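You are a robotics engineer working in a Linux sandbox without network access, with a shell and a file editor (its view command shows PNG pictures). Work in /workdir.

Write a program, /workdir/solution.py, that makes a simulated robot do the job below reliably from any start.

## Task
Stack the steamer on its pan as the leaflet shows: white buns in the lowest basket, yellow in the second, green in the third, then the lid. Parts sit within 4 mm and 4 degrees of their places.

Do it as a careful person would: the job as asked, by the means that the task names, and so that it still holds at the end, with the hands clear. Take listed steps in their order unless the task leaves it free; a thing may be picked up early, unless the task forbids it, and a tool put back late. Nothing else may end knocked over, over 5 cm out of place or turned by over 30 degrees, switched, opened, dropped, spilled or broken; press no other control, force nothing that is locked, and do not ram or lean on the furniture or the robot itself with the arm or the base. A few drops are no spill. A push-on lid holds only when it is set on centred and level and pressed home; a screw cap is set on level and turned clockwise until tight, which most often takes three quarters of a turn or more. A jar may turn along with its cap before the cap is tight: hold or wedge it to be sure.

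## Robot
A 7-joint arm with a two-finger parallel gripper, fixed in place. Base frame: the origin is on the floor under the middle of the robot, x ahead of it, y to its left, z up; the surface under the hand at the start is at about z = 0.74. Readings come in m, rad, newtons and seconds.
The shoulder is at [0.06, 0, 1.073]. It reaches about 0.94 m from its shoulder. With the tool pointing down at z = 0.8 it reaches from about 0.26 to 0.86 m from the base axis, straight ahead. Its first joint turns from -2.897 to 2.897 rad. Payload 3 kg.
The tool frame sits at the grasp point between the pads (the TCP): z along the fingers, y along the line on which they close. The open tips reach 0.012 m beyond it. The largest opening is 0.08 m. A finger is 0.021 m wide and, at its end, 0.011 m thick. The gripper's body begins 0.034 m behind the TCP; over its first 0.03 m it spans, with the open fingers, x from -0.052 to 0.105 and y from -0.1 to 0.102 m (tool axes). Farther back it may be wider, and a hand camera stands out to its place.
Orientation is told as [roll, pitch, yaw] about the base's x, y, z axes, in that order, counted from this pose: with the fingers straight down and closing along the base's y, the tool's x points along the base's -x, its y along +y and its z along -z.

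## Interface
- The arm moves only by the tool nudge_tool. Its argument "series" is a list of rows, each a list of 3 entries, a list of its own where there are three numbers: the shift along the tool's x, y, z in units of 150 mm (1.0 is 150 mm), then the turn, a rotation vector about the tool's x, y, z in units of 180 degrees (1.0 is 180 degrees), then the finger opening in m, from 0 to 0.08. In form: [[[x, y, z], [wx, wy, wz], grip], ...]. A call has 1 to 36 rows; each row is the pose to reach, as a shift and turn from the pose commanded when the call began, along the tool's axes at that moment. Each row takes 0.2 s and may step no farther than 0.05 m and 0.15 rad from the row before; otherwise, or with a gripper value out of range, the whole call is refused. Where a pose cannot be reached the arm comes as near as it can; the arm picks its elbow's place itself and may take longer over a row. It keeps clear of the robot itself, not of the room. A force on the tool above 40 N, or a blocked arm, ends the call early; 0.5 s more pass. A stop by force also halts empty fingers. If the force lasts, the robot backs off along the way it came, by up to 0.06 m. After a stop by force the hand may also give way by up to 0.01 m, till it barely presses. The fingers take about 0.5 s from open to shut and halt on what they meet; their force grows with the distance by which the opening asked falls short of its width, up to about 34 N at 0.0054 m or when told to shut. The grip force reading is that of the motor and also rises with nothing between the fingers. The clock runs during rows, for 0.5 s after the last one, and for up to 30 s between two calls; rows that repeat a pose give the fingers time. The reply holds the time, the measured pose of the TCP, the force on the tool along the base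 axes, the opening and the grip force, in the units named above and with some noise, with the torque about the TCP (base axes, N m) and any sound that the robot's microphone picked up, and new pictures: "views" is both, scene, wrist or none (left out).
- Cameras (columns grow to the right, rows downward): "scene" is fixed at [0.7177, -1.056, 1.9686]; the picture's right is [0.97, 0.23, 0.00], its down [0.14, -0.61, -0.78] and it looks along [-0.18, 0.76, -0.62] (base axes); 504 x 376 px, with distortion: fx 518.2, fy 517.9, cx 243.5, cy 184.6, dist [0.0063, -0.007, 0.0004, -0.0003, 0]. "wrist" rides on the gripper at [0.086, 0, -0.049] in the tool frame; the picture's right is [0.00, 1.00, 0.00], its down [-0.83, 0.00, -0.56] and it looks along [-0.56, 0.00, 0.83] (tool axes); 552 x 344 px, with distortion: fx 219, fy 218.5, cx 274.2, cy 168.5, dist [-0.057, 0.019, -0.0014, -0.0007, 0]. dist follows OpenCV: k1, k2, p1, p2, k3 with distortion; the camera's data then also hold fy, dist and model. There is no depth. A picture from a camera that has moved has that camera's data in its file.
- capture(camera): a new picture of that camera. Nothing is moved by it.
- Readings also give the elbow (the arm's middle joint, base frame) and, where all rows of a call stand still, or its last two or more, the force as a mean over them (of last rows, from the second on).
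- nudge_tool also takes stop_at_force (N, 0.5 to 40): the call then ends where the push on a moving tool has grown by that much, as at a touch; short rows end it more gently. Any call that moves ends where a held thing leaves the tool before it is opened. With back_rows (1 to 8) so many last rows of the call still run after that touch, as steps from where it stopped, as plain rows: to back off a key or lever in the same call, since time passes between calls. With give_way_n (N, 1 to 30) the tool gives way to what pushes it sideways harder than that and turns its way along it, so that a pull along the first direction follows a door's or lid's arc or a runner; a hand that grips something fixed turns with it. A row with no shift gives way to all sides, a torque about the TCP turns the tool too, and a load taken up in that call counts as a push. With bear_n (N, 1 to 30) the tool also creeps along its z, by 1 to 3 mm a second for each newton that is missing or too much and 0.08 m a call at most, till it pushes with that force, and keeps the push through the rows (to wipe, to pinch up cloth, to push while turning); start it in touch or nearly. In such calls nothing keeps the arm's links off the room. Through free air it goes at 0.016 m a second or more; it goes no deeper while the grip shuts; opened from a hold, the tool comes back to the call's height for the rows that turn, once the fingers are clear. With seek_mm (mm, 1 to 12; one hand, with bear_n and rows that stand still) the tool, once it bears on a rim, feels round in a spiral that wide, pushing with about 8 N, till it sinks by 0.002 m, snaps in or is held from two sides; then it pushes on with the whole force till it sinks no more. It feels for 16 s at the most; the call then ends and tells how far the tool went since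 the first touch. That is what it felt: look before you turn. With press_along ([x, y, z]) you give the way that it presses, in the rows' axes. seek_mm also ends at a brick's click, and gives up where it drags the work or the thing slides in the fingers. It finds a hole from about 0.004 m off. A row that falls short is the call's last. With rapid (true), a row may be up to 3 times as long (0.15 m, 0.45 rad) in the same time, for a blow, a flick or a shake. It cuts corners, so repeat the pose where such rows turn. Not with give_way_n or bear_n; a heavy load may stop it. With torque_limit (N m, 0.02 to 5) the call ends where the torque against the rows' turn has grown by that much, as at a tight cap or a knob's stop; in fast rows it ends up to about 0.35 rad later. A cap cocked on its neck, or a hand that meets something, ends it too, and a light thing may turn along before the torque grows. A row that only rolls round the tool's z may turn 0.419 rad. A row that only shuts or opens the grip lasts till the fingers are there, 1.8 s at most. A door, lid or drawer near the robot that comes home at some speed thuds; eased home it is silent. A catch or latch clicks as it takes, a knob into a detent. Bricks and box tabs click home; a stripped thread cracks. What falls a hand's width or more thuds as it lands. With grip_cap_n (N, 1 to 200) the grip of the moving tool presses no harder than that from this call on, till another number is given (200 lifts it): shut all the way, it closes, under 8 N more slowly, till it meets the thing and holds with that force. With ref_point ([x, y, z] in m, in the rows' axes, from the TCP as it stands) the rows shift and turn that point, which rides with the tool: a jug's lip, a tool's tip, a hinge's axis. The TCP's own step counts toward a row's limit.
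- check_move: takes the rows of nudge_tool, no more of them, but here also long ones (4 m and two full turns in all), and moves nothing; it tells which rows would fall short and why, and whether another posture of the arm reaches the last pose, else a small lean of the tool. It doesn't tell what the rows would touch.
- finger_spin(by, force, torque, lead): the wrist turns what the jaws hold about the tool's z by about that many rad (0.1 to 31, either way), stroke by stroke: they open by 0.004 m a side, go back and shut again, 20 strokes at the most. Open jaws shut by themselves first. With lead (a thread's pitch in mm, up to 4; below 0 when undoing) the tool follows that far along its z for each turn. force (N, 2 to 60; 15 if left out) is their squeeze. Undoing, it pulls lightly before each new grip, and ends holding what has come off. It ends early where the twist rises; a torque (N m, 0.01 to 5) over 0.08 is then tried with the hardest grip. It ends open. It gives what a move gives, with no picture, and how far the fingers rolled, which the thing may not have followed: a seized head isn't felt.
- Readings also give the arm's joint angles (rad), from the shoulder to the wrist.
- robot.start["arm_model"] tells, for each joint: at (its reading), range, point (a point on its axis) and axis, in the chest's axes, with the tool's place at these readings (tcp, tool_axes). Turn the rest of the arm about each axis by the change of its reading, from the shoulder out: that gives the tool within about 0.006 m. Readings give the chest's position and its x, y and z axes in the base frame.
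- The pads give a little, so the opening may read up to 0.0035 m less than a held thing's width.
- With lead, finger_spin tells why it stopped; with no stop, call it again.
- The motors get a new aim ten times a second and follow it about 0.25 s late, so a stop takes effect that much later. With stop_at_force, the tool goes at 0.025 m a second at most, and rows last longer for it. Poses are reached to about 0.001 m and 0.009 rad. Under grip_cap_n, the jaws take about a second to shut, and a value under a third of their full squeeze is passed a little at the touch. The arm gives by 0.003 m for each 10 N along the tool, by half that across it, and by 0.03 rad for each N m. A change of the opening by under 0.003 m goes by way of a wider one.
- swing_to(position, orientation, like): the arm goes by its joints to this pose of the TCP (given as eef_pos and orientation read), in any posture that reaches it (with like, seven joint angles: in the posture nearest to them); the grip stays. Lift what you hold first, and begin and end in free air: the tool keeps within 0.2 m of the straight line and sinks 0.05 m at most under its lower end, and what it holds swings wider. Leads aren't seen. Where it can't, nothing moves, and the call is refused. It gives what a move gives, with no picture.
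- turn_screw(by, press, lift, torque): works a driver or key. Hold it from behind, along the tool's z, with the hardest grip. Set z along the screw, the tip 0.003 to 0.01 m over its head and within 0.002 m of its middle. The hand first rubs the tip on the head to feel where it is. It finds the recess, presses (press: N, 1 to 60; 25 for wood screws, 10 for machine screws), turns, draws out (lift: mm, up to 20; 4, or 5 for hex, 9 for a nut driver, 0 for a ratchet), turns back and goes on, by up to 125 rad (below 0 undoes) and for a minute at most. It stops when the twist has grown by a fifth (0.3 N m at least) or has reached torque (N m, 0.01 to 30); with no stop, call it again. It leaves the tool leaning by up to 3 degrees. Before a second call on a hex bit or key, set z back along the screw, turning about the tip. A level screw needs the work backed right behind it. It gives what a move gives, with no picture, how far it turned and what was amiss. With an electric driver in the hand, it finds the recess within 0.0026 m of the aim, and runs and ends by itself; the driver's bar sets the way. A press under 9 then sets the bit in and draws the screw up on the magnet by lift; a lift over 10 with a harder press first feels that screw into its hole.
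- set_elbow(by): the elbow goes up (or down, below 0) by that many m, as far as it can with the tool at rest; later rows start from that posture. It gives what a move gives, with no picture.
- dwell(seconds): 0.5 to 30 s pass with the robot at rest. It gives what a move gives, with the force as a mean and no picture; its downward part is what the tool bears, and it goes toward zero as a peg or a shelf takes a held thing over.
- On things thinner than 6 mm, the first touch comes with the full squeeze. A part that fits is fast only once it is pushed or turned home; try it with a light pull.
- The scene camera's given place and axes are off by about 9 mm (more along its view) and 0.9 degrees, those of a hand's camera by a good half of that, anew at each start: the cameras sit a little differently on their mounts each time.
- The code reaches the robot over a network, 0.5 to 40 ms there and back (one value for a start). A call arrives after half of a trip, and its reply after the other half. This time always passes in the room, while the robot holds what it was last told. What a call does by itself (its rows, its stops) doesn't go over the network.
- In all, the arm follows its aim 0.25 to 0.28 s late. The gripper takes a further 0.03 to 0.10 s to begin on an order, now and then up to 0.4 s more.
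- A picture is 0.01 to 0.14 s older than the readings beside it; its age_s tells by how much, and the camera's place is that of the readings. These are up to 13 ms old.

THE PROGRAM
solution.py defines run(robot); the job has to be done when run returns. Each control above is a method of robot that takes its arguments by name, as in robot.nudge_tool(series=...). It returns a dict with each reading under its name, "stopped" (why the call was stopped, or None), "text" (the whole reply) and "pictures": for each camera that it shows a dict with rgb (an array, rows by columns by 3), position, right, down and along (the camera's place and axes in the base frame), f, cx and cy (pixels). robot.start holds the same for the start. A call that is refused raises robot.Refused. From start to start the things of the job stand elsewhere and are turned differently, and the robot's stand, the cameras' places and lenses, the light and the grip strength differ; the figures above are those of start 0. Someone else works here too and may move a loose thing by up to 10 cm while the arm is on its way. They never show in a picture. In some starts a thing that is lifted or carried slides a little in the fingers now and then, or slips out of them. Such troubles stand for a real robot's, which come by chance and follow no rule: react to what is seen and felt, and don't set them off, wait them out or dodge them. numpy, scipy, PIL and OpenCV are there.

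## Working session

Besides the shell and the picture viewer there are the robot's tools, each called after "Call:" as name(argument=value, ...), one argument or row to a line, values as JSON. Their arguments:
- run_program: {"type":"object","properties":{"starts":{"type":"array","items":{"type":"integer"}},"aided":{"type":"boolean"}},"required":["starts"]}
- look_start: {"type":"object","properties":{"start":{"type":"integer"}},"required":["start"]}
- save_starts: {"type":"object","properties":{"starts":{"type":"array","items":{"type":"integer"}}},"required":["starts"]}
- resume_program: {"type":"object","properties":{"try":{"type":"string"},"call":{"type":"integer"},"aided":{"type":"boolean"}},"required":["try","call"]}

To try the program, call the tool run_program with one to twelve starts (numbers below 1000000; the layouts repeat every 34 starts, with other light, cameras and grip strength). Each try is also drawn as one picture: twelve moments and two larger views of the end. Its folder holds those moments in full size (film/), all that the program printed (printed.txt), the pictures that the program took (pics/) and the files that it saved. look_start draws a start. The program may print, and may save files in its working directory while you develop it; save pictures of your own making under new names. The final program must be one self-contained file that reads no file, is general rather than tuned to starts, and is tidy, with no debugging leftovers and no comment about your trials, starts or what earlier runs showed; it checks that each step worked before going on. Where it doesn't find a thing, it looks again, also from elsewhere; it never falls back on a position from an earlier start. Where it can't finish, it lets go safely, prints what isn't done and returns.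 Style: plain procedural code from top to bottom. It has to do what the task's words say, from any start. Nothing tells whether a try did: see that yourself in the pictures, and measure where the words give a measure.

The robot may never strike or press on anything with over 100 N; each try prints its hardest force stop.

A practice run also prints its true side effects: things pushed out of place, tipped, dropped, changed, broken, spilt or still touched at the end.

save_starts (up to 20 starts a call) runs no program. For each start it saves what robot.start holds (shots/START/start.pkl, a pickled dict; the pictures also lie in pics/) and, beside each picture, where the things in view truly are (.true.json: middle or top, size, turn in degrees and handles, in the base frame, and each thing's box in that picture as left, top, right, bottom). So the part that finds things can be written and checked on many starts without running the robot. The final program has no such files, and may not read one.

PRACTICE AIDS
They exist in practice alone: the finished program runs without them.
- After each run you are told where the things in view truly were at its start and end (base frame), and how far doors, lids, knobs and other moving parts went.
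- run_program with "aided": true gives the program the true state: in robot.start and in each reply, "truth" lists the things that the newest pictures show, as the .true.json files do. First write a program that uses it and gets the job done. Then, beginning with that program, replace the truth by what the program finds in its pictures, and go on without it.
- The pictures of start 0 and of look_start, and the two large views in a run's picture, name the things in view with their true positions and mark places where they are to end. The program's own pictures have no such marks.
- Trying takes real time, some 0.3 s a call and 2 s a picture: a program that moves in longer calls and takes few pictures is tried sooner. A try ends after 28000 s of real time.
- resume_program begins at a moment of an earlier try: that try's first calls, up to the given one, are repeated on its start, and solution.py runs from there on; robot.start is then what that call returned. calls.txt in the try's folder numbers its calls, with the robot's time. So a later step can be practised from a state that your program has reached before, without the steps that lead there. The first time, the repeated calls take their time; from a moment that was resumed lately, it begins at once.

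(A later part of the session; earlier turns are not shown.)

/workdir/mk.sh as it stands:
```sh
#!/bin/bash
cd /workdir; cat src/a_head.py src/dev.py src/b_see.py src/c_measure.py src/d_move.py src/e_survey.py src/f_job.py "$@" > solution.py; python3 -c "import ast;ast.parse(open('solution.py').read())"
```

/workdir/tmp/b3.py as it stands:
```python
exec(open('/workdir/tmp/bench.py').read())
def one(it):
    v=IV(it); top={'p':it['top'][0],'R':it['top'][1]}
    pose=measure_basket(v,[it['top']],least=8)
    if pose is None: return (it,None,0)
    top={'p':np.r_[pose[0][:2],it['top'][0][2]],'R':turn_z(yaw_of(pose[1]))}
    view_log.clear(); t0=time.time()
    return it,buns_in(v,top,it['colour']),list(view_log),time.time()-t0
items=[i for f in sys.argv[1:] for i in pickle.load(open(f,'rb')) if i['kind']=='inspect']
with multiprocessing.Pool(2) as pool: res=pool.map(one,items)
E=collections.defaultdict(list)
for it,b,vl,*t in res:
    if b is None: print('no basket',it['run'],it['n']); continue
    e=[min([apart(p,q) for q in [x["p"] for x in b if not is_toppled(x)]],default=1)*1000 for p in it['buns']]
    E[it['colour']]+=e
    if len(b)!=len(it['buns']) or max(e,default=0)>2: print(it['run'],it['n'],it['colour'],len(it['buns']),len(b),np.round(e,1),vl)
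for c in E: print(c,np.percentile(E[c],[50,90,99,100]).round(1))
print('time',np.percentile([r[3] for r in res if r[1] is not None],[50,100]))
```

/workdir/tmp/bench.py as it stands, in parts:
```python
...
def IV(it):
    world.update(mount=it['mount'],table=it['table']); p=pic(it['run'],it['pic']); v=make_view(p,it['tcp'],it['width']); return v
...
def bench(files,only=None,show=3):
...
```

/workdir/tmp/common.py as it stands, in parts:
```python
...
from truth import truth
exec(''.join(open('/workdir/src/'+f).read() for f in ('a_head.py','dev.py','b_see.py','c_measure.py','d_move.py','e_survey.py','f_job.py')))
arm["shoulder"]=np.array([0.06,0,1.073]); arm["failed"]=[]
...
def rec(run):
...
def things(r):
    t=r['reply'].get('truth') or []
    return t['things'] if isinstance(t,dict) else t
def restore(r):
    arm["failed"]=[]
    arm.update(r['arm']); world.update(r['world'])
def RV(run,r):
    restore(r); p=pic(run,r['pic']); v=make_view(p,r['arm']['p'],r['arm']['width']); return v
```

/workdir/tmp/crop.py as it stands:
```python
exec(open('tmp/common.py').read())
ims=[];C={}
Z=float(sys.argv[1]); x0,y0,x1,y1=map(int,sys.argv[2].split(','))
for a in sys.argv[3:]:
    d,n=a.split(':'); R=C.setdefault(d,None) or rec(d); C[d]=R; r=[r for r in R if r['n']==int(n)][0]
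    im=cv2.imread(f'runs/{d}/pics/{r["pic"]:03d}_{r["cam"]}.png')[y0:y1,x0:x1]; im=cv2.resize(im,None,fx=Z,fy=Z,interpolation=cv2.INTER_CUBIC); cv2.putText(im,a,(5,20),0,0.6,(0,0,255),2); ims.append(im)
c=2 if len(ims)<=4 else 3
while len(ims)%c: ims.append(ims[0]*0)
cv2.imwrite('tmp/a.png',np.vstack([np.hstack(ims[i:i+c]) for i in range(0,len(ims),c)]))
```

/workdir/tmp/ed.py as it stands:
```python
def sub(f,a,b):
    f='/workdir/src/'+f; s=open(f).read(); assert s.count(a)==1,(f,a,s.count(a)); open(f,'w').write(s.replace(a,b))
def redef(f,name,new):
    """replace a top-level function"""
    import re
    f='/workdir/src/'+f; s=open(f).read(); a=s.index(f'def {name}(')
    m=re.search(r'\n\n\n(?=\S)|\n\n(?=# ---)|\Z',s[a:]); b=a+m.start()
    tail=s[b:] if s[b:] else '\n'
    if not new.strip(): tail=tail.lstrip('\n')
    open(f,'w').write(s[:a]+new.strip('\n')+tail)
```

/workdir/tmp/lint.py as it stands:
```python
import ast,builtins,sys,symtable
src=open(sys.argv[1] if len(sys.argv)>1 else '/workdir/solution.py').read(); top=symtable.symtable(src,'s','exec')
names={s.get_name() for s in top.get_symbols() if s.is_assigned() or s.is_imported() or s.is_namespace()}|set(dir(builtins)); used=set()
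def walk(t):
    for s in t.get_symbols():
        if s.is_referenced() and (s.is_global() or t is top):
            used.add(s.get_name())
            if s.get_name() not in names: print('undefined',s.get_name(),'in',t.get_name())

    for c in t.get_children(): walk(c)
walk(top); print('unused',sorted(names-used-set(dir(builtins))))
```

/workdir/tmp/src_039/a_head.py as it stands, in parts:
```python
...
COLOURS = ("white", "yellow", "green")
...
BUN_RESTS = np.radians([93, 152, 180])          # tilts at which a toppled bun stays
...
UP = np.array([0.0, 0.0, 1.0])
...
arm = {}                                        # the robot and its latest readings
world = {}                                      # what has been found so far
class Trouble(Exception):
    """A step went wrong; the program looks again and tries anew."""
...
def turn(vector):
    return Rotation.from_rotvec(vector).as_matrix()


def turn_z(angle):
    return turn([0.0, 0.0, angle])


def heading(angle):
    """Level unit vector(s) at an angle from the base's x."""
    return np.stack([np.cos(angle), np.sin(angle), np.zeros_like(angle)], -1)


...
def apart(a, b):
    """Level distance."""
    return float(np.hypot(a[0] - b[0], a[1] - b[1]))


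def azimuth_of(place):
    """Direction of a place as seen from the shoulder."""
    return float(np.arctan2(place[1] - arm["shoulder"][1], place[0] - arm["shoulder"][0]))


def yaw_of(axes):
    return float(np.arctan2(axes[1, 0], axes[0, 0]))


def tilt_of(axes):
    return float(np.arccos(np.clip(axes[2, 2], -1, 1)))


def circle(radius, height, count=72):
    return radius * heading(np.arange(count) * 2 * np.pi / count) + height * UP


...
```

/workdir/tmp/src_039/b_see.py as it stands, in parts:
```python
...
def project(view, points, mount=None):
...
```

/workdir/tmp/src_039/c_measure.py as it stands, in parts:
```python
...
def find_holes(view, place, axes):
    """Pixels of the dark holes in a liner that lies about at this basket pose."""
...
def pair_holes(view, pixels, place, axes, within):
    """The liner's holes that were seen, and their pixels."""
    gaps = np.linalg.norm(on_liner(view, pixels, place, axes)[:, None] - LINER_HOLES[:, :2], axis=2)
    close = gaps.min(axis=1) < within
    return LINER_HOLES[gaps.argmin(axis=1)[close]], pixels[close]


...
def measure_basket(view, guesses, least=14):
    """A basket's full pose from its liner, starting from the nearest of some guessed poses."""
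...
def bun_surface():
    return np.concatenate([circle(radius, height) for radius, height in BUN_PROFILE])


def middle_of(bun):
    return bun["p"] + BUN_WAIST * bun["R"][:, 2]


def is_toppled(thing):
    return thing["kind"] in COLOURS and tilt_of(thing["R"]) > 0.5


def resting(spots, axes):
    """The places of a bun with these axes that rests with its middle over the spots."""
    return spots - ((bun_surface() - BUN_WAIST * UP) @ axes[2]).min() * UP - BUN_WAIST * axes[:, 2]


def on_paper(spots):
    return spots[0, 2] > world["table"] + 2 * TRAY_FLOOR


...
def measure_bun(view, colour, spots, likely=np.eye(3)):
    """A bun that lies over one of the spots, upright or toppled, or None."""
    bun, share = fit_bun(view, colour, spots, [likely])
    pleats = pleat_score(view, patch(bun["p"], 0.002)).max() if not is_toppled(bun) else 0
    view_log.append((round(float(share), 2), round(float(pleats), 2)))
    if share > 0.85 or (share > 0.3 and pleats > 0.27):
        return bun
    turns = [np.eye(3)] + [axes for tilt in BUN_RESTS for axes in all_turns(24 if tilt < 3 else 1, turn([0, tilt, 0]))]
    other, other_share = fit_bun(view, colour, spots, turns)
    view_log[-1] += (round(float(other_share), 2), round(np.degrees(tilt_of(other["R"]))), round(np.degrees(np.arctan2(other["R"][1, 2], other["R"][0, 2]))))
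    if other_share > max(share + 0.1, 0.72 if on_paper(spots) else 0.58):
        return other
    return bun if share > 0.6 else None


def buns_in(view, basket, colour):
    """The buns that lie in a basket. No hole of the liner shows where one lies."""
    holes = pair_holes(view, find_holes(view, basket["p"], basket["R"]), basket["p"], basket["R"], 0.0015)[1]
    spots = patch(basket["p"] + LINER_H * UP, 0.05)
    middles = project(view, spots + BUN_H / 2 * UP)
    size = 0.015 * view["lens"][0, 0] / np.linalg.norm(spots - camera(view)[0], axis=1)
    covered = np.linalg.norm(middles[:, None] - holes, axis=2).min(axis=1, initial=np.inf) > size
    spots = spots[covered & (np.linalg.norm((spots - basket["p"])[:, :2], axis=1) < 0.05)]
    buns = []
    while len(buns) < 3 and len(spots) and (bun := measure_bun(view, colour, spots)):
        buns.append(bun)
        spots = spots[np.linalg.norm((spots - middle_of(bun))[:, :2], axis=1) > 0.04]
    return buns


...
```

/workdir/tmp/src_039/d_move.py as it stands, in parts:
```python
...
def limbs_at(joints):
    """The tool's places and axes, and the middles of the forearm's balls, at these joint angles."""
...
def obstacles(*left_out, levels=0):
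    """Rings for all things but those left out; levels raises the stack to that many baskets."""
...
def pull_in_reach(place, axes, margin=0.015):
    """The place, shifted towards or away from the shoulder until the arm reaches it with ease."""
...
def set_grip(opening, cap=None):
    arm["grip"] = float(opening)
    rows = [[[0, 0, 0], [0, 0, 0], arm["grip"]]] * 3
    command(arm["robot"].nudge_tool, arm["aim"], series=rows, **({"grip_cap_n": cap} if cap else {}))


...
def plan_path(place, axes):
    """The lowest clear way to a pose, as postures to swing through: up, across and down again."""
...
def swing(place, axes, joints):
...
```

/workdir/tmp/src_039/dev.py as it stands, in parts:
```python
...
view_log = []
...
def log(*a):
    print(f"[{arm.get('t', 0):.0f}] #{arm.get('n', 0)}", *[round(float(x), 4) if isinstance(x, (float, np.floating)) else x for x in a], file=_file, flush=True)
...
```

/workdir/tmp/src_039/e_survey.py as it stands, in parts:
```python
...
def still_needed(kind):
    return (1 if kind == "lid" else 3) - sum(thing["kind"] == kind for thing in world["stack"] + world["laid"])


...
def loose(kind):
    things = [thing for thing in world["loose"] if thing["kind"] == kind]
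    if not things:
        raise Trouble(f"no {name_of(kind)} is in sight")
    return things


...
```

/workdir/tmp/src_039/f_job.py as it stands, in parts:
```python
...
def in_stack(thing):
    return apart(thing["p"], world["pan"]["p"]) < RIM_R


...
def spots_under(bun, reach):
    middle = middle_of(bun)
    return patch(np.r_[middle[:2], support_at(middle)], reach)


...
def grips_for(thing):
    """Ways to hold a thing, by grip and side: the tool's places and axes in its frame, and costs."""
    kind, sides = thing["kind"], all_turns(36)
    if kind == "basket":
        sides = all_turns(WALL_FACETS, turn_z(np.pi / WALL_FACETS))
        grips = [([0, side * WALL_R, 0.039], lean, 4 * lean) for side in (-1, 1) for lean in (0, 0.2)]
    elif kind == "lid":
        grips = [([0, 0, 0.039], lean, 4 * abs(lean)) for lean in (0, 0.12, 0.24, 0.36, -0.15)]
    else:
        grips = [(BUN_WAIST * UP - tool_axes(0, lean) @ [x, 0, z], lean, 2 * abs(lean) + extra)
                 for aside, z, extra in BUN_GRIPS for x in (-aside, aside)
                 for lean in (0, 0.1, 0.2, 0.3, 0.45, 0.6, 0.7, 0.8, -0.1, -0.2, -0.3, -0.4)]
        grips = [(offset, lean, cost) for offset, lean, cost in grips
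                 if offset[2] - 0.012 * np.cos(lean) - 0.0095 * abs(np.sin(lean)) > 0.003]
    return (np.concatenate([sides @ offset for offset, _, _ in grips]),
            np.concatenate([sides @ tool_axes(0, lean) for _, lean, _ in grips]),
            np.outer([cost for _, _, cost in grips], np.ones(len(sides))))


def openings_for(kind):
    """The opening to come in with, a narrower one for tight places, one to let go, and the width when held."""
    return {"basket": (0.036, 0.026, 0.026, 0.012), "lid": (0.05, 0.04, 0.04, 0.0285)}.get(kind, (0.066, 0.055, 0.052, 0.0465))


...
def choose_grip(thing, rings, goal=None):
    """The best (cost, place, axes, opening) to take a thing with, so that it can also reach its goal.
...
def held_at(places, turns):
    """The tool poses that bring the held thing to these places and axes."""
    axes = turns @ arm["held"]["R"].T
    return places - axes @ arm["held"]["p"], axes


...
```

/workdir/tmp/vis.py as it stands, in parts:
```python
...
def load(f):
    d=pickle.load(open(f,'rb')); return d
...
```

```bash
cd /workdir && sed -i "s#'src/#'#g" tmp/e1.py && python3 tmp/e1.py; cat > tmp/q.py <<'E'
exec(open('tmp/common.py').read())
run='039_start153'
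R=rec(run)
for n in (423,456,490,522):
    r=[r for r in R if r['n']==n][0]
    v=RV(run,r)
    b=[t for t in world['loose'] if t['kind']=='green' and t['p'][0]<0.3][0]
    t=time.time(); m=measure_bun(v,'green',spots_under(b,0.018),b['R']); print(n,m and middle_of(m),view_log[-1],time.time()-t)
    if m:
        b.update(m)
        t=time.time(); c=choose_grip(b,obstacles(b)); P=b['R']@c[2]; print(' grip',c[0],np.degrees(yaw_of(P)),np.degrees(tilt_of(-P)),time.time()-t)
        lid=loose('lid')[0]
        c=choose_grip(b,obstacles(b,lid)); P=b['R']@c[2]; print(' no lid',c[0],np.degrees(yaw_of(P)),np.degrees(tilt_of(-P)), 'lid',choose_grip(lid,obstacles(lid))[0])
E
python3 tmp/q.py 2>&1 | head -30 | cut -c1-200
```

```text
423 [0.218  0.5869 0.7628] (0.42, 0.08, 0.57, 152, -15, 0.79, 122, 0) 3.861572265625
 grip 23.80719434623815 99.99999999999997 22.91831180523293 1.8293375968933105
 no lid 18.699559881839882 -30.000000000000043 40.10704565915763 lid 1.2918172942064357
456 [0.2178 0.5873 0.7628] (0.39, 0.07, 0.57, 93, 30, 0.75, 122, 0) 2.9804539680480957
 grip 24.096914135584214 99.99999999999997 22.91831180523293 1.8667068481445312
 no lid 18.518357692886333 -30.000000000000043 40.10704565915763 lid 1.2912184387902148
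490 [0.2177 0.587  0.7628] (0.33, 0.05, 0.64, 93, 30, 0.78, 122, 0) 3.6859207153320312
 grip 24.285927119290715 99.99999999999997 22.91831180523293 1.7974543571472168
 no lid 18.560509147510835 -30.000000000000043 40.10704565915763 lid 1.2920307050077857
522 [0.2178 0.587  0.7628] (0.35, 0.07, 0.53, 93, 30, 0.79, 122, 0) 3.157794237136841
 grip 23.85038884187899 99.99999999999997 22.91831180523293 1.3104171752929688
 no lid 18.588437235146753 -30.000000000000043 40.10704565915763 lid 1.2921545786030868
```

```bash
cd /workdir && cat > tmp/feas.py <<'E'
exec(open('tmp/common.py').read())
run=sys.argv[1]; n=int(sys.argv[2])
R=rec(run)
r=[r for r in R if r['n']>=n and r['name']=='capture'][0]; restore(r)
world['loose']=[]; world['tray']=None
P=world['pan']['p']; print(P,len(world['stack']),np.degrees(azimuth_of(P)),np.degrees(yaw_of(world['pan']['R'])))
for tilt in (0,1.62):
  print('tilt',tilt)
  for d in (0.104,0.115,0.13,0.15,0.18):
    row=[]
    for az in np.radians(np.arange(0,360,30)):
        s=P+d*heading(az+azimuth_of(P)); A=turn_z(az*5)@turn([0,tilt,0])
        b={'kind':'green','p':resting(s,A) if tilt else s,'R':A}
        row.append(choose_grip(b,obstacles())[0])
    print(d,' '.join(f'{c:5.1f}' for c in row))
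E
python3 tmp/feas.py 039_start153 640 2>&1 | head -30 | cut -c1-200
```

```text
[0.2437 0.4574 0.7398] 3 68.12483479200242 88.5
tilt 0
0.104   inf   inf   inf   inf   inf   inf   inf   inf   inf   inf   inf   inf
0.115   inf   inf   9.6   inf   inf   inf   inf   inf   inf   inf   inf   inf
0.13   2.6   2.7   2.2   2.3   2.9   2.8   inf   3.9   2.9   3.0   3.0   3.0
0.15   1.7   1.8   1.7   1.7   1.9   2.0   inf   2.4   2.3   2.3   2.2   1.9
0.18   1.3   1.4   1.3   0.6   0.9   1.2   1.5   1.4   0.9   1.4   1.4   1.4
tilt 1.62
0.104  20.6   inf  16.6  21.4  23.3   inf   inf  16.2  14.5  19.3  14.9  10.2
0.115  13.6  10.8  11.4  13.5  18.7  18.1   inf  11.0   9.7  13.6   6.6   8.7
0.13   8.8   6.0  10.0   8.6  15.4  16.8   inf   6.2   8.2  11.2   1.6   8.2
0.15   5.3   1.5   9.1   5.1  15.4  15.7   6.6   1.7   8.0   9.6   1.6   7.7
0.18   1.8   1.4   7.5   1.6  10.2   6.5   1.5   1.6   5.2   5.0   1.9   7.2
```

```bash
cd /workdir && cat > tmp/e1.py <<'E'
import sys; sys.path.insert(0,'tmp')
from ed import *
sub('f_job.py','for lean in (0, 0.1, 0.2, 0.3, 0.45, 0.6, 0.7, 0.8, -0.1, -0.2, -0.3, -0.4)]','for lean in (0, 0.1, 0.2, 0.3, 0.45, 0.6, 0.7, 0.8, 0.9, 1.0, 1.1, -0.1, -0.2, -0.3, -0.4, -0.5, -0.57)]')
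E
python3 tmp/e1.py; sed -i 's/for tilt in (0,1.62)/for tilt in (0,)/; s/row.append(choose_grip(b,obstacles())\[0\])/c=choose_grip(b,obstacles()); row.append(f"{c[0]:4.1f}\/{np.degrees(tilt_of(-c[2]))*np.sign(c[2][2,0]):3.0f}")/; s/f.{c:5.1f}. for c in row/row/' tmp/feas.py; python3 tmp/feas.py 039_start153 640 2>&1 | head -30 | cut -c1-200;  python3 tmp/feas.py 039_start140 500 2>&1 | head -30 | cut -c1-200
```

```text
[0.2437 0.4574 0.7398] 3 68.12483479200242 88.5
tilt 0
0.104  inf/  0  inf/  0  8.7/ 57  8.7/ 57  8.7/ 57  inf/  0  inf/  0  inf/  0  8.9/ 57  7.9/-33  6.8/-33  7.2/-33
0.115  4.6/-33  5.0/ 52  3.7/ 52  3.7/ 52  3.7/ 52  4.4/ 52  inf/  0  8.3/ 52  3.6/-33  3.6/-33  3.6/-33  3.7/-33
0.13  2.2/-29  2.7/-23  2.2/-23  2.3/-23  2.9/ 46  2.8/ 46  inf/  0  3.6/-33  2.6/-29  2.9/-29  2.6/-29  2.2/-29
0.15  1.7/-23  1.8/-23  1.7/-23  1.7/-23  1.9/ -6  2.0/ 26  8.7/ 57  2.3/-29  2.1/-29  2.1/-29  2.1/-29  1.9/-23
0.18  1.3/-17  1.4/-17  1.3/-11  0.6/  0  0.9/  6  1.2/ 11  1.5/ 11  1.4/ 11  0.9/  6  1.4/-23  1.4/-23  1.4/-23
[0.2903 0.383  0.7396] 3 58.96674959635874 88.0
tilt 0
0.104  8.7/-29  inf/  0  inf/  0  8.6/ 57  8.6/ 57  inf/  0  inf/  0  inf/  0  inf/  0  7.0/-33  6.4/-33  5.5/-33
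0.115  3.7/ 52  6.0/-29  3.6/ 52  3.6/ 52  3.6/ 52  4.2/ 52  inf/  0  inf/  0  3.7/ 52  3.8/ 52  3.7/ 52  3.5/-29
0.13  2.4/-29  2.8/-23  2.6/-23  2.7/ 46  2.7/ 46  2.8/ 46  9.9/ 57  5.6/ 52  2.8/ 46  2.6/-29  2.5/-29  2.3/-29
0.15  1.8/-23  1.9/-23  1.9/-23  2.0/ 34  1.9/ 26  1.9/ 26  3.3/ 46  2.3/ 40  2.2/ 34  2.1/ 34  2.1/ 34  1.9/-23
0.18  1.4/ 17  1.4/ 17  1.2/ 11  0.6/  0  0.8/  6  1.2/ 17  2.6/ 40  1.8/ 26  1.2/  6  1.3/ 11  1.5/-23  1.5/-23
```

```bash
cd /workdir && cat > tmp/e1.py <<'E'
import sys; sys.path.insert(0,'tmp')
from ed import *
sub('f_job.py','for lean in (0, 0.1, 0.2, 0.3, 0.45, 0.6, 0.7, 0.8, 0.9, 1.0, 1.1, -0.1, -0.2, -0.3, -0.4, -0.5, -0.57)]','for lean in (0, 0.1, 0.2, 0.3, 0.45, 0.6, 0.7, 0.8, 0.9, 1.0, -0.1, -0.2, -0.3, -0.4, -0.5, -0.57)]')
E
python3 tmp/e1.py; cat > tmp/inj2.py <<'E'


_put = put
PLAN = {}
def put(place, axes):
    if not PLAN:
        rng = np.random.default_rng(int(abs(world["pan"]["p"][0]) * 1e6))
        PLAN["made"] = 1
        if rng.random() < 0.5: PLAN["basket", int(rng.integers(3))] = rng.uniform(0.15, 0.9)
        else: PLAN["lid", 3] = rng.uniform(0.15, 0.9)
        for _ in range(3):
            level = int(rng.integers(3))
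            PLAN[COLOURS[level], level + 1, int(rng.integers(1, 4))] = rng.uniform(0.15, 0.95)
        log("PLAN", PLAN)
    kind = arm["held"]["kind"]
    key = (kind, len(world["stack"])) + ((still_needed(kind),) if kind in COLOURS else ())
    if key in PLAN and in_stack({"p": place}):
        share = PLAN.pop(key)
        tool, pose = held_at(place, axes)
        corners = [arm["joints"]] + plan_path(pull_in_reach(tool + 0.065 * UP, pose, margin=0.001), pose)
        joints = np.concatenate([np.linspace(a, b, 30)[1:] for a, b in zip(corners, corners[1:])])
        places, poses, _ = limbs_at(joints)
        way = np.r_[0, np.cumsum(np.linalg.norm(np.diff(places, axis=0), axis=1))]
        end = int(np.searchsorted(way, share * way[-1]))
        for i in [i for i in range(end) if i % 29 in (14, 28)] + [end]:
            swing(places[i], poses[i], joints[i])
        log("DROP", kind, arm["p"], "stack", world["pan"]["p"], len(world["stack"]))
        arm["held"] = None
        set_grip(openings_for(kind)[0])
        arm["robot"].dwell(seconds=1); arm["robot"].capture(camera="wrist")
        raise Trouble(f"test drop of {kind}")
    return _put(place, axes)
E
./mk.sh tmp/inj2.py; python3 tmp/lint.py; timeout 500 python3 tmp/b3.py tmp/ds1.pkl 2>&1 | tail -8 | cut -c1-200
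```

```text
undefined RESUME in run
unused ['copy', 'run', 'time']
022_start0 66 white 0 1 [] [(0.42, 0.2, 0.51, 152, -15, 0.72, 122, -30), (0.25, 0.15, 0.47, 152, 0, 0.54, 65, -165)]
022_start36 415 white 3 3 [1.8 0.9 2.1] [(0.65, 0.47), (0.58, 0.43), (0.53, 0.48)]
022_start46 123 white 3 3 [0.5 2.2 0.9] [(0.71, 0.54), (0.54, 0.55), (0.65, 0.52)]
022_start55 145 white 3 3 [2.2 1.1 0.1] [(0.83, 0.43), (0.54, 0.47), (0.67, 0.57)]
white [0.7 1.3 2.2 2.3]
yellow [0.5 1.  1.3 1.3]
green [0.6 1.1 1.5 1.6]
time [1.0308 3.8505]
```

```bash
cd /workdir && cat tmp/b3.py | head -30; python3 tmp/crop.py 2 140,40,420,260 022_start0:66 && python3 - <<'E'
exec(open('/workdir/tmp/common.py').read())
r=[r for r in rec('022_start0') if r['n']==66][0]
print([t for t in things(r) if 'white' in t['name']][:3])
E
```

```text
exec(open('/workdir/tmp/bench.py').read())
def one(it):
    v=IV(it); top={'p':it['top'][0],'R':it['top'][1]}
    pose=measure_basket(v,[it['top']],least=8)
    if pose is None: return (it,None,0)
    top={'p':np.r_[pose[0][:2],it['top'][0][2]],'R':turn_z(yaw_of(pose[1]))}
    view_log.clear(); t0=time.time()
    return it,buns_in(v,top,it['colour']),list(view_log),time.time()-t0
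items=[i for f in sys.argv[1:] for i in pickle.load(open(f,'rb')) if i['kind']=='inspect']
with multiprocessing.Pool(2) as pool: res=pool.map(one,items)
E=collections.defaultdict(list)
for it,b,vl,*t in res:
    if b is None: print('no basket',it['run'],it['n']); continue
    e=[min([apart(p,q) for q in [x["p"] for x in b if not is_toppled(x)]],default=1)*1000 for p in it['buns']]
    E[it['colour']]+=e
    if len(b)!=len(it['buns']) or max(e,default=0)>2: print(it['run'],it['n'],it['colour'],len(it['buns']),len(b),np.round(e,1),vl)
for c in E: print(c,np.percentile(E[c],[50,90,99,100]).round(1))
print('time',np.percentile([r[3] for r in res if r[1] is not None],[50,100]))
[{'name': 'white bun', 'centre': [0.324, 0.183, 0.756], 'size': [0.049, 0.049, 0.032], 'yaw': -174.0, 'tilt': 0, 'foot_top_z': [0.74, 0.772]}, {'name': 'white bun', 'centre': [0.506, 0.272, 0.76], 'size': [0.049, 0.049, 0.032], 'yaw': 5.0, 'tilt': 0, 'foot_top_z': [0.744, 0.776]}, {'name': 'white bun', 'centre': [0.719, 0.27, 0.756], 'size': [0.049, 0.049, 0.032], 'yaw': 92.0, 'tilt': 0, 'foot_top_z': [0.74, 0.772]}]
```

View /workdir/tmp/a.png

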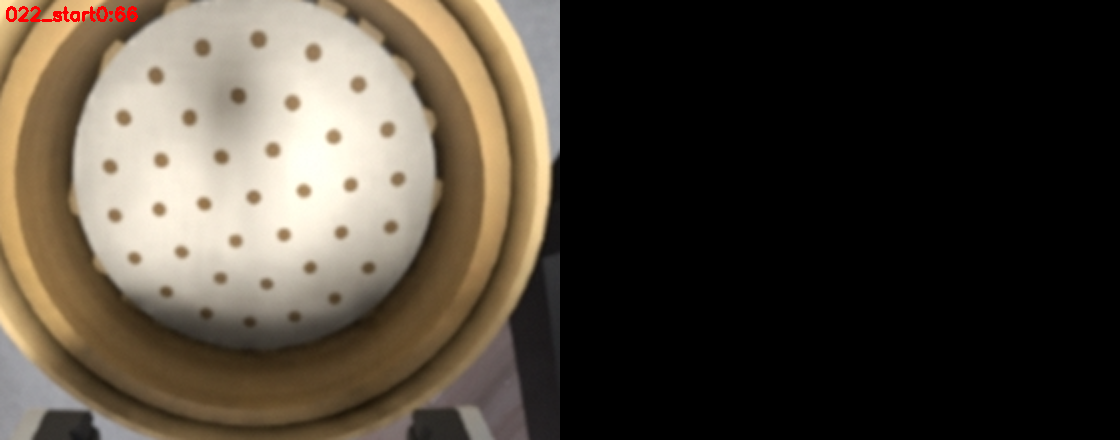

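```bash
cd /workdir && cat > tmp/e1.py <<'E'
import sys; sys.path.insert(0,'tmp')
from ed import *
sub('c_measure.py','''        buns.append(bun)
        spots =''','''        hull = cv2.convexHull(project(view, bun["p"] + bun_surface() @ bun["R"].T).astype(np.float32))
        if not is_toppled(bun) or all(cv2.pointPolygonTest(hull, hole.tolist(), True) < 4 for hole in holes):
            buns.append(bun)
        spots =''')
E
python3 tmp/e1.py; ./mk.sh tmp/inj2.py; timeout 550 python3 tmp/b3.py tmp/ds1.pkl 2>&1 | tail -8 | cut -c1-200
```

```text
022_start0 66 white 0 1 [] [(0.42, 0.2, 0.51, 152, -15, 0.72, 122, -30), (0.25, 0.15, 0.47, 152, 0, 0.54, 65, -165)]
022_start36 415 white 3 3 [1.8 0.9 2.1] [(0.65, 0.47), (0.58, 0.43), (0.53, 0.48)]
022_start46 123 white 3 3 [0.5 2.2 0.9] [(0.71, 0.54), (0.54, 0.55), (0.65, 0.52)]
022_start55 145 white 3 3 [2.2 1.1 0.1] [(0.83, 0.43), (0.54, 0.47), (0.67, 0.57)]
white [0.7 1.3 2.2 2.3]
yellow [0.5 1.  1.3 1.3]
green [0.6 1.1 1.5 1.6]
time [1.3561 5.9139]
```

```bash
cd /workdir && cat > tmp/q.py <<'E'
exec(open('/workdir/tmp/bench.py').read())
it=[i for i in pickle.load(open('tmp/ds1.pkl','rb')) if i['kind']=='inspect' and i['run']=='022_start0' and i['n']==66][0]
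v=IV(it); pose=measure_basket(v,[it['top']],least=8)
top={'p':np.r_[pose[0][:2],it['top'][0][2]],'R':turn_z(yaw_of(pose[1]))}
b=buns_in(v,top,'white'); print(b, apart(middle_of(b[0]),top['p']))
holes = pair_holes(v, find_holes(v, top["p"], top["R"]), top["p"], top["R"], 0.0015)[1]
im=np.clip(v['rgb'],0,255).astype(np.uint8)[...,::-1].copy(); im=cv2.resize(im,None,fx=2,fy=2)
for h in holes: cv2.circle(im,tuple((2*h).astype(int)),3,(0,0,255),-1)
hull = cv2.convexHull(project(v, b[0]["p"] + bun_surface() @ b[0]["R"].T).astype(np.float32))
cv2.polylines(im,[(2*hull).astype(np.int32)],True,(255,0,0))
cv2.imwrite('tmp/a.png',im[:560,200:900])
E
python3 tmp/q.py 2>&1 | tail | cut -c1-300
```

```text
[{'kind': 'white', 'p': array([0.2227, 0.3757, 0.8409]), 'R': array([[-0.4589,  0.5   ,  0.7344],
       [ 0.265 ,  0.866 , -0.424 ],
       [-0.848 ,  0.    , -0.5299]])}] 0.04444778190416275
```

View /workdir/tmp/a.png

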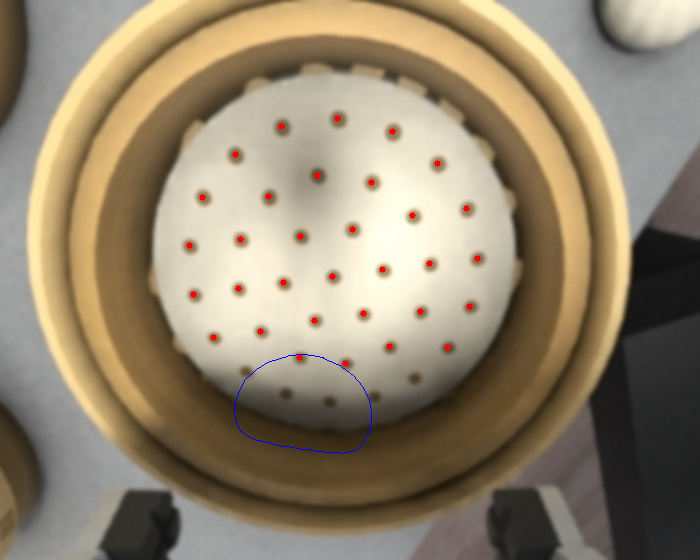

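```bash
cd /workdir && cat > tmp/e1.py <<'E'
import sys; sys.path.insert(0,'tmp')
from ed import *
sub('c_measure.py','''        hull = cv2.convexHull(project(view, bun["p"] + bun_surface() @ bun["R"].T).astype(np.float32))
        if not is_toppled(bun) or all(cv2.pointPolygonTest(hull, hole.tolist(), True) < 4 for hole in holes):
            buns.append(bun)
        spots =''','''        buns.append(bun)
        spots =''')
sub('c_measure.py','for tilts in (BUN_RESTS, BUN_LEANS):','for tilts, least in ((BUN_RESTS, 0.58), (BUN_LEANS, 0.65)):')
sub('c_measure.py','if other_share > max(share + 0.1, 0.72 if on_paper(spots) else 0.58):','if other_share > max(share + 0.1, least + 0.14 * on_paper(spots)):')
E
python3 tmp/e1.py; ./mk.sh tmp/inj2.py; python3 tmp/lint.py
```

```text
undefined RESUME in run
unused ['copy', 'run', 'time']
```

Call:
run_program(
  starts=[159,160,161,162,163,164,166,168],
  aided=true,
)

```text
start 159: the program ran to its end; ended at 1798 s after 1082 calls; force stops 0; side effects: none; picture: runs/040_start159/film.png
truly, at the start (base frame, m): steamer pan middle [0.23, 0.45, 0.775], turned 0.0 degrees; steamer basket middle [0.012, 0.408, 0.766], turned 11.0 degrees; white bun middle [0.455, 0.365, 0.756], turned 178.0 degrees; white bun middle [0.465, 0.55, 0.76], turned 50.0 degrees; white bun middle [0.508, 0.699, 0.756], turned 169.0 degrees; steamer basket middle [-0.193, 0.538, 0.766], turned -171.0 degrees; yellow bun middle [0.534, 0.353, 0.756], turned 15.0 degrees; yellow bun middle [0.535, 0.55, 0.76], turned 67.0 degrees; yellow bun middle [0.395, 0.62, 0.76], turned 117.0 degrees; steamer basket middle [0.034, 0.685, 0.766], turned 92.0 degrees; green bun middle [0.377, 0.356, 0.756], turned -121.0 degrees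; green bun middle [0.395, 0.55, 0.76], turned 84.0 degrees; green bun middle [0.395, 0.702, 0.756], turned -132.0 degrees; woven lid middle [0.224, 0.661, 0.763], turned -3.0 degrees
truly, at the end (base frame, m): steamer pan middle [0.23, 0.45, 0.775], turned 0.0 degrees; steamer basket middle [0.229, 0.45, 0.828], turned 0.0 degrees; steamer basket middle [0.23, 0.451, 0.916], turned 180.0 degrees; steamer basket middle [0.23, 0.451, 0.872], turned 0.0 degrees; green bun middle [0.23, 0.487, 0.916], turned 161.0 degrees; green bun middle [0.957, 0.525, 0.756], turned 35.0 degrees; green bun middle [0.198, 0.432, 0.916], turned 146.0 degrees; woven lid middle [0.224, 0.661, 0.763], turned -3.0 degrees
Looking again: the fingers met something on the way to the basket.
Looking again: test drop of white.
Looking again: the white bun is not where it was.
Looking again: the white bun is not where it was.
Looking again: test drop of yellow.
Looking again: test drop of green.
Looking again: no green bun is in sight.
Looking again: no green bun is in sight.
Looking again: no green bun is in sight.
Looking again: no green bun is in sight.
Looking again: no green bun is in sight.
Looking again: no green bun is in sight.
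Looking again: no green bun is in sight.
Looking again: no green bun is in sight.
Looking again: no green bun is in sight.
Looking again: no green bun is in sight.
Looking again: no green bun is in sight.
Looking again: no green bun is in sight.
Looking again: no green bun is in sight.
Looking again: no green bun is in sight.
Not done. Not in place: 1 lid(s), 1 green bun(s).

start 160: the program ran to its end; ended at 1690 s after 1116 calls; force stops 0; side effects: none; picture: runs/040_start160/film.png
truly, at the start (base frame, m): steamer pan middle [0.201, 0.427, 0.775], turned -49.0 degrees; steamer basket middle [0.036, 0.56, 0.766], turned -52.0 degrees; white bun middle [0.253, 0.238, 0.756], turned 111.0 degrees; white bun middle [0.576, 0.429, 0.756], turned -51.0 degrees; white bun middle [0.522, 0.511, 0.756], turned -49.0 degrees; steamer basket middle [-0.144, 0.755, 0.766], turned -115.0 degrees; yellow bun middle [0.385, 0.293, 0.76], turned -28.0 degrees; yellow bun middle [0.598, 0.253, 0.756], turned 47.0 degrees; yellow bun middle [0.666, 0.355, 0.756], turned -132.0 degrees; steamer basket middle [0.161, 0.738, 0.766], turned 46.0 degrees; green bun middle [0.398, 0.162, 0.756], turned -8.0 degrees; green bun middle [0.52, 0.201, 0.756], turned -135.0 degrees; green bun middle [0.484, 0.392, 0.76], turned 89.0 degrees; woven lid middle [0.355, 0.582, 0.763], turned -53.0 degrees; bun tray middle [0.435, 0.343, 0.746], turned -45.0 degrees
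truly, at the end (base frame, m): steamer pan middle [0.201, 0.427, 0.775], turned -49.0 degrees; steamer basket middle [0.202, 0.427, 0.828], turned -109.0 degrees; steamer basket middle [0.2, 0.428, 0.916], turned -49.0 degrees; steamer basket middle [0.202, 0.427, 0.872], turned 131.0 degrees; green bun middle [0.208, 0.392, 0.916], turned -104.0 degrees; green bun middle [0.168, 0.439, 0.916], turned -123.0 degrees; green bun middle [0.228, 0.452, 0.916], turned -103.0 degrees; woven lid middle [0.363, 0.622, 0.763], turned -46.0 degrees
truly, parts that move: light switch rocker turns from -7 (shut) to 7 (open) degrees: -7 at the start, -7 to -7 on the way, -7 at the end
Looking again: the basket is not where it was.
Looking again: test drop of yellow.
Looking again: test drop of green.
Looking again: test drop of green.
Looking again: test drop of lid.
Looking again: the lid is not where it was.
Looking again: the lid is not where it was.
Looking again: the lid is not where it was.
Looking again: the lid is not where it was.
Looking again: the lid is not where it was.
Looking again: the lid is not where it was.
Looking again: the lid is not where it was.
Looking again: the lid is not where it was.
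Looking again: the lid is not where it was.
Looking again: the lid is not where it was.
Looking again: the lid is not where it was.
Looking again: the lid is not where it was.
Looking again: the lid is not where it was.
Not done. Not in place: 1 lid(s).

start 161: the program ran to its end; ended at 1903 s after 1102 calls; force stops 0; side effects: none; picture: runs/040_start161/film.png
truly, at the start (base frame, m): steamer pan middle [0.424, -0.18, 0.775], turned -91.0 degrees; steamer basket middle [0.415, 0.055, 0.766], turned -100.0 degrees; white bun middle [0.48, -0.345, 0.76], turned -90.0 degrees; white bun middle [0.371, -0.34, 0.756], turned -39.0 degrees; white bun middle [0.609, -0.33, 0.76], turned -141.0 degrees; steamer basket middle [0.657, 0.249, 0.766], turned -143.0 degrees; yellow bun middle [0.496, -0.45, 0.76], turned -177.0 degrees; yellow bun middle [0.513, -0.582, 0.756], turned 54.0 degrees; yellow bun middle [0.715, -0.319, 0.756], turned -95.0 degrees; steamer basket middle [0.623, 0.011, 0.766], turned -4.0 degrees; green bun middle [0.411, -0.557, 0.756], turned -155.0 degrees; green bun middle [0.644, -0.573, 0.756], turned 94.0 degrees; green bun middle [0.717, -0.395, 0.756], turned 93.0 degrees; woven lid middle [0.677, -0.182, 0.763], turned -89.0 degrees; bun tray middle [0.55, -0.415, 0.746], turned -90.0 degrees
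truly, at the end (base frame, m): steamer pan middle [0.424, -0.18, 0.775], turned -91.0 degrees; steamer basket middle [0.423, -0.18, 0.828], turned -91.0 degrees; steamer basket middle [0.422, -0.179, 0.916], turned 89.0 degrees; steamer basket middle [0.423, -0.179, 0.872], turned -91.0 degrees; woven lid middle [0.424, -0.179, 0.957], turned -89.0 degrees
Looking again: test drop of white.
Looking again: the fingers have no room round the white bun.
Looking again: the fingers have no room round the white bun.
Looking again: the white bun slipped out.
Looking again: the white bun slipped out.
Looking again: test drop of yellow.
Looking again: test drop of basket.
Looking again: test drop of green.
Looking again: the green bun is not where it was.
Looking again: the green bun is not where it was.
Looking again: the lid slipped out.
The steamer is stacked.

start 162: the program ran to its end; ended at 1511 s after 886 calls; force stops 0; side effects: none; picture: runs/040_start162/film.png
truly, at the start (base frame, m): steamer pan middle [0.238, 0.402, 0.775], turned 5.0 degrees; steamer basket middle [0.033, 0.395, 0.766], turned 0.0 degrees; white bun middle [0.392, 0.418, 0.76], turned 67.0 degrees; white bun middle [0.547, 0.296, 0.756], turned -103.0 degrees; white bun middle [0.571, 0.664, 0.756], turned 101.0 degrees; steamer basket middle [-0.156, 0.576, 0.766], turned 37.0 degrees; yellow bun middle [0.387, 0.322, 0.756], turned 81.0 degrees; yellow bun middle [0.487, 0.415, 0.76], turned -59.0 degrees; yellow bun middle [0.465, 0.663, 0.756], turned 8.0 degrees; steamer basket middle [0.037, 0.608, 0.766], turned 81.0 degrees; green bun middle [0.64, 0.443, 0.756], turned -40.0 degrees; green bun middle [0.383, 0.671, 0.756], turned -74.0 degrees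; green bun middle [0.465, 0.57, 0.76], turned 134.0 degrees; woven lid middle [0.229, 0.614, 0.763], turned 5.0 degrees
truly, at the end (base frame, m): steamer pan middle [0.238, 0.402, 0.775], turned 5.0 degrees; steamer basket middle [0.238, 0.402, 0.828], turned 5.0 degrees; steamer basket middle [0.237, 0.402, 0.916], turned 5.0 degrees; steamer basket middle [0.237, 0.402, 0.872], turned 5.0 degrees; woven lid middle [0.237, 0.402, 0.957], turned 5.0 degrees
Looking again: the fingers missed the white bun.
Looking again: test drop of white.
Looking again: test drop of yellow.
Looking again: the yellow bun is not where it was.
Looking again: the yellow bun is not where it was.
Looking again: test drop of basket.
Looking again: test drop of green.
The steamer is stacked.

start 163: the program ran to its end; ended at 1111 s after 672 calls; force stops 0; side effects: none; picture: runs/040_start163/film.png
truly, at the start (base frame, m): steamer pan middle [0.23, 0.4, 0.775], turned 0.0 degrees; steamer basket middle [0.022, 0.378, 0.766], turned -3.0 degrees; white bun middle [0.453, 0.297, 0.756], turned 162.0 degrees; white bun middle [0.438, 0.525, 0.76], turned -10.0 degrees; white bun middle [0.627, 0.533, 0.756], turned 19.0 degrees; steamer basket middle [-0.269, 0.48, 0.766], turned 133.0 degrees; yellow bun middle [0.647, 0.416, 0.756], turned 116.0 degrees; yellow bun middle [0.569, 0.692, 0.756], turned 148.0 degrees; yellow bun middle [0.46, 0.674, 0.756], turned -43.0 degrees; steamer basket middle [0.038, 0.584, 0.766], turned 91.0 degrees; green bun middle [0.549, 0.363, 0.756], turned -94.0 degrees; green bun middle [0.369, 0.356, 0.756], turned 54.0 degrees; green bun middle [0.373, 0.671, 0.756], turned 86.0 degrees; woven lid middle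 [0.232, 0.625, 0.763], turned 6.0 degrees; bun tray middle [0.465, 0.5, 0.746], turned 0.0 degrees
truly, at the end (base frame, m): steamer pan middle [0.23, 0.4, 0.775], turned 0.0 degrees; steamer basket middle [0.23, 0.4, 0.828], turned 0.0 degrees; steamer basket middle [0.23, 0.4, 0.916], turned 0.0 degrees; steamer basket middle [0.23, 0.401, 0.872], turned 0.0 degrees; woven lid middle [0.23, 0.4, 0.957], turned 0.0 degrees
Looking again: test drop of white.
Looking again: test drop of yellow.
Looking again: test drop of green.
Looking again: test drop of lid.
The steamer is stacked.

start 164: the program ran to its end; ended at 1662 s after 1069 calls; force stops 0; side effects: none; picture: runs/040_start164/film.png
truly, at the start (base frame, m): steamer pan middle [0.35, 0.447, 0.775], turned -44.0 degrees; steamer basket middle [0.169, 0.553, 0.766], turned -48.0 degrees; white bun middle [0.437, 0.225, 0.756], turned 75.0 degrees; white bun middle [0.719, 0.234, 0.756], turned 108.0 degrees; white bun middle [0.642, 0.509, 0.756], turned 118.0 degrees; steamer basket middle [0.037, 0.799, 0.766], turned 29.0 degrees; yellow bun middle [0.566, 0.098, 0.756], turned 90.0 degrees; yellow bun middle [0.631, 0.347, 0.76], turned -29.0 degrees; yellow bun middle [0.591, 0.416, 0.76], turned -171.0 degrees; steamer basket middle [0.28, 0.715, 0.766], turned 45.0 degrees; green bun middle [0.535, 0.279, 0.76], turned -98.0 degrees; green bun middle [0.385, 0.283, 0.756], turned -141.0 degrees; green bun middle [0.751, 0.406, 0.756], turned 167.0 degrees; woven lid middle [0.498, 0.591, 0.763], turned -47.0 degrees
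truly, at the end (base frame, m): steamer pan middle [0.35, 0.447, 0.775], turned -44.0 degrees; steamer basket middle [0.35, 0.447, 0.828], turned -44.0 degrees; steamer basket middle [0.35, 0.448, 0.916], turned -44.0 degrees; steamer basket middle [0.351, 0.447, 0.872], turned -44.0 degrees; green bun middle [0.314, 0.457, 0.916], turned -148.0 degrees; green bun middle [0.375, 0.475, 0.916], turned 135.0 degrees; green bun middle [0.36, 0.413, 0.916], turned -7.0 degrees; woven lid middle [0.498, 0.61, 0.763], turned -47.0 degrees
Looking again: test drop of white.
Looking again: the white bun is not where it was.
Looking again: the white bun is not where it was.
Looking again: test drop of yellow.
Looking again: test drop of lid.
Looking again: the lid is not where it was.
Looking again: the lid is not where it was.
Looking again: the lid is not where it was.
Looking again: the lid is not where it was.
Looking again: the lid is not where it was.
Looking again: the lid is not where it was.
Looking again: the lid is not where it was.
Looking again: the lid is not where it was.
Looking again: the lid is not where it was.
Looking again: the lid is not where it was.
Looking again: the lid is not where it was.
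Looking again: the lid is not where it was.
Looking again: the lid is not where it was.
Not done. Not in place: 1 lid(s).

start 166: the program ran to its end; ended at 1615 s after 946 calls; force stops 0; side effects: none; picture: runs/040_start166/film.png
truly, at the start (base frame, m): steamer pan middle [0.419, 0.36, 0.775], turned -43.0 degrees; steamer basket middle [0.259, 0.488, 0.766], turned -51.0 degrees; white bun middle [0.588, 0.213, 0.76], turned 118.0 degrees; white bun middle [0.675, 0.2, 0.76], turned -51.0 degrees; white bun middle [0.738, 0.402, 0.756], turned 18.0 degrees; steamer basket middle [0.138, 0.708, 0.766], turned 63.0 degrees; yellow bun middle [0.449, 0.188, 0.756], turned -149.0 degrees; yellow bun middle [0.806, 0.186, 0.756], turned 38.0 degrees; yellow bun middle [0.647, 0.371, 0.76], turned 72.0 degrees; steamer basket middle [0.384, 0.65, 0.766], turned 51.0 degrees; green bun middle [0.522, 0.144, 0.756], turned -78.0 degrees; green bun middle [0.597, 0.322, 0.76], turned 39.0 degrees; green bun middle [0.807, 0.306, 0.756], turned -121.0 degrees; woven lid middle [0.566, 0.511, 0.763], turned -40.0 degrees
truly, at the end (base frame, m): steamer pan middle [0.419, 0.36, 0.775], turned -43.0 degrees; steamer basket middle [0.42, 0.359, 0.828], turned -43.0 degrees; steamer basket middle [0.419, 0.36, 0.916], turned -43.0 degrees; steamer basket middle [0.42, 0.36, 0.872], turned -43.0 degrees; woven lid middle [0.42, 0.36, 0.957], turned -43.0 degrees
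truly, parts that move: light switch rocker turns from -7 (shut) to 7 (open) degrees: -7 at the start, -7 to -7 on the way, -7 at the end
Looking again: test drop of white.
Looking again: test drop of basket.
Looking again: test drop of green.
Looking again: the green bun slipped out.
Looking again: the green bun slipped out.
Looking again: the green bun is not where it was.
Looking again: the green bun is not where it was.
Looking again: the green bun is not where it was.
The steamer is stacked.

start 168: the program ran to its end; ended at 1325 s after 740 calls; force stops 0; side effects: none; picture: runs/040_start168/film.png
truly, at the start (base frame, m): steamer pan middle [0.235, 0.401, 0.775], turned -180.0 degrees; steamer basket middle [0.044, 0.348, 0.766], turned 1.0 degrees; white bun middle [0.395, 0.43, 0.76], turned 0.0 degrees; white bun middle [0.489, 0.483, 0.76], turned -137.0 degrees; white bun middle [0.647, 0.634, 0.756], turned -114.0 degrees; steamer basket middle [-0.178, 0.475, 0.766], turned 14.0 degrees; yellow bun middle [0.509, 0.34, 0.756], turned 88.0 degrees; yellow bun middle [0.36, 0.3, 0.756], turned -95.0 degrees; yellow bun middle [0.382, 0.661, 0.756], turned -76.0 degrees; steamer basket middle [0.034, 0.553, 0.766], turned 87.0 degrees; green bun middle [0.635, 0.303, 0.756], turned -102.0 degrees; green bun middle [0.382, 0.508, 0.76], turned 111.0 degrees; green bun middle [0.489, 0.71, 0.756], turned -61.0 degrees; woven lid middle [0.229, 0.615, 0.763], turned -6.0 degrees
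truly, at the end (base frame, m): steamer pan middle [0.235, 0.401, 0.775], turned -180.0 degrees; steamer basket middle [0.235, 0.401, 0.828], turned 0.0 degrees; steamer basket middle [0.235, 0.401, 0.916], turned 1.0 degrees; steamer basket middle [0.234, 0.4, 0.872], turned 0.0 degrees; woven lid middle [0.235, 0.401, 0.957], turned 1.0 degrees
Looking again: test drop of basket.
Looking again: test drop of yellow.
Looking again: the yellow bun is not where it was.
Looking again: test drop of yellow.
The steamer is stacked.
```

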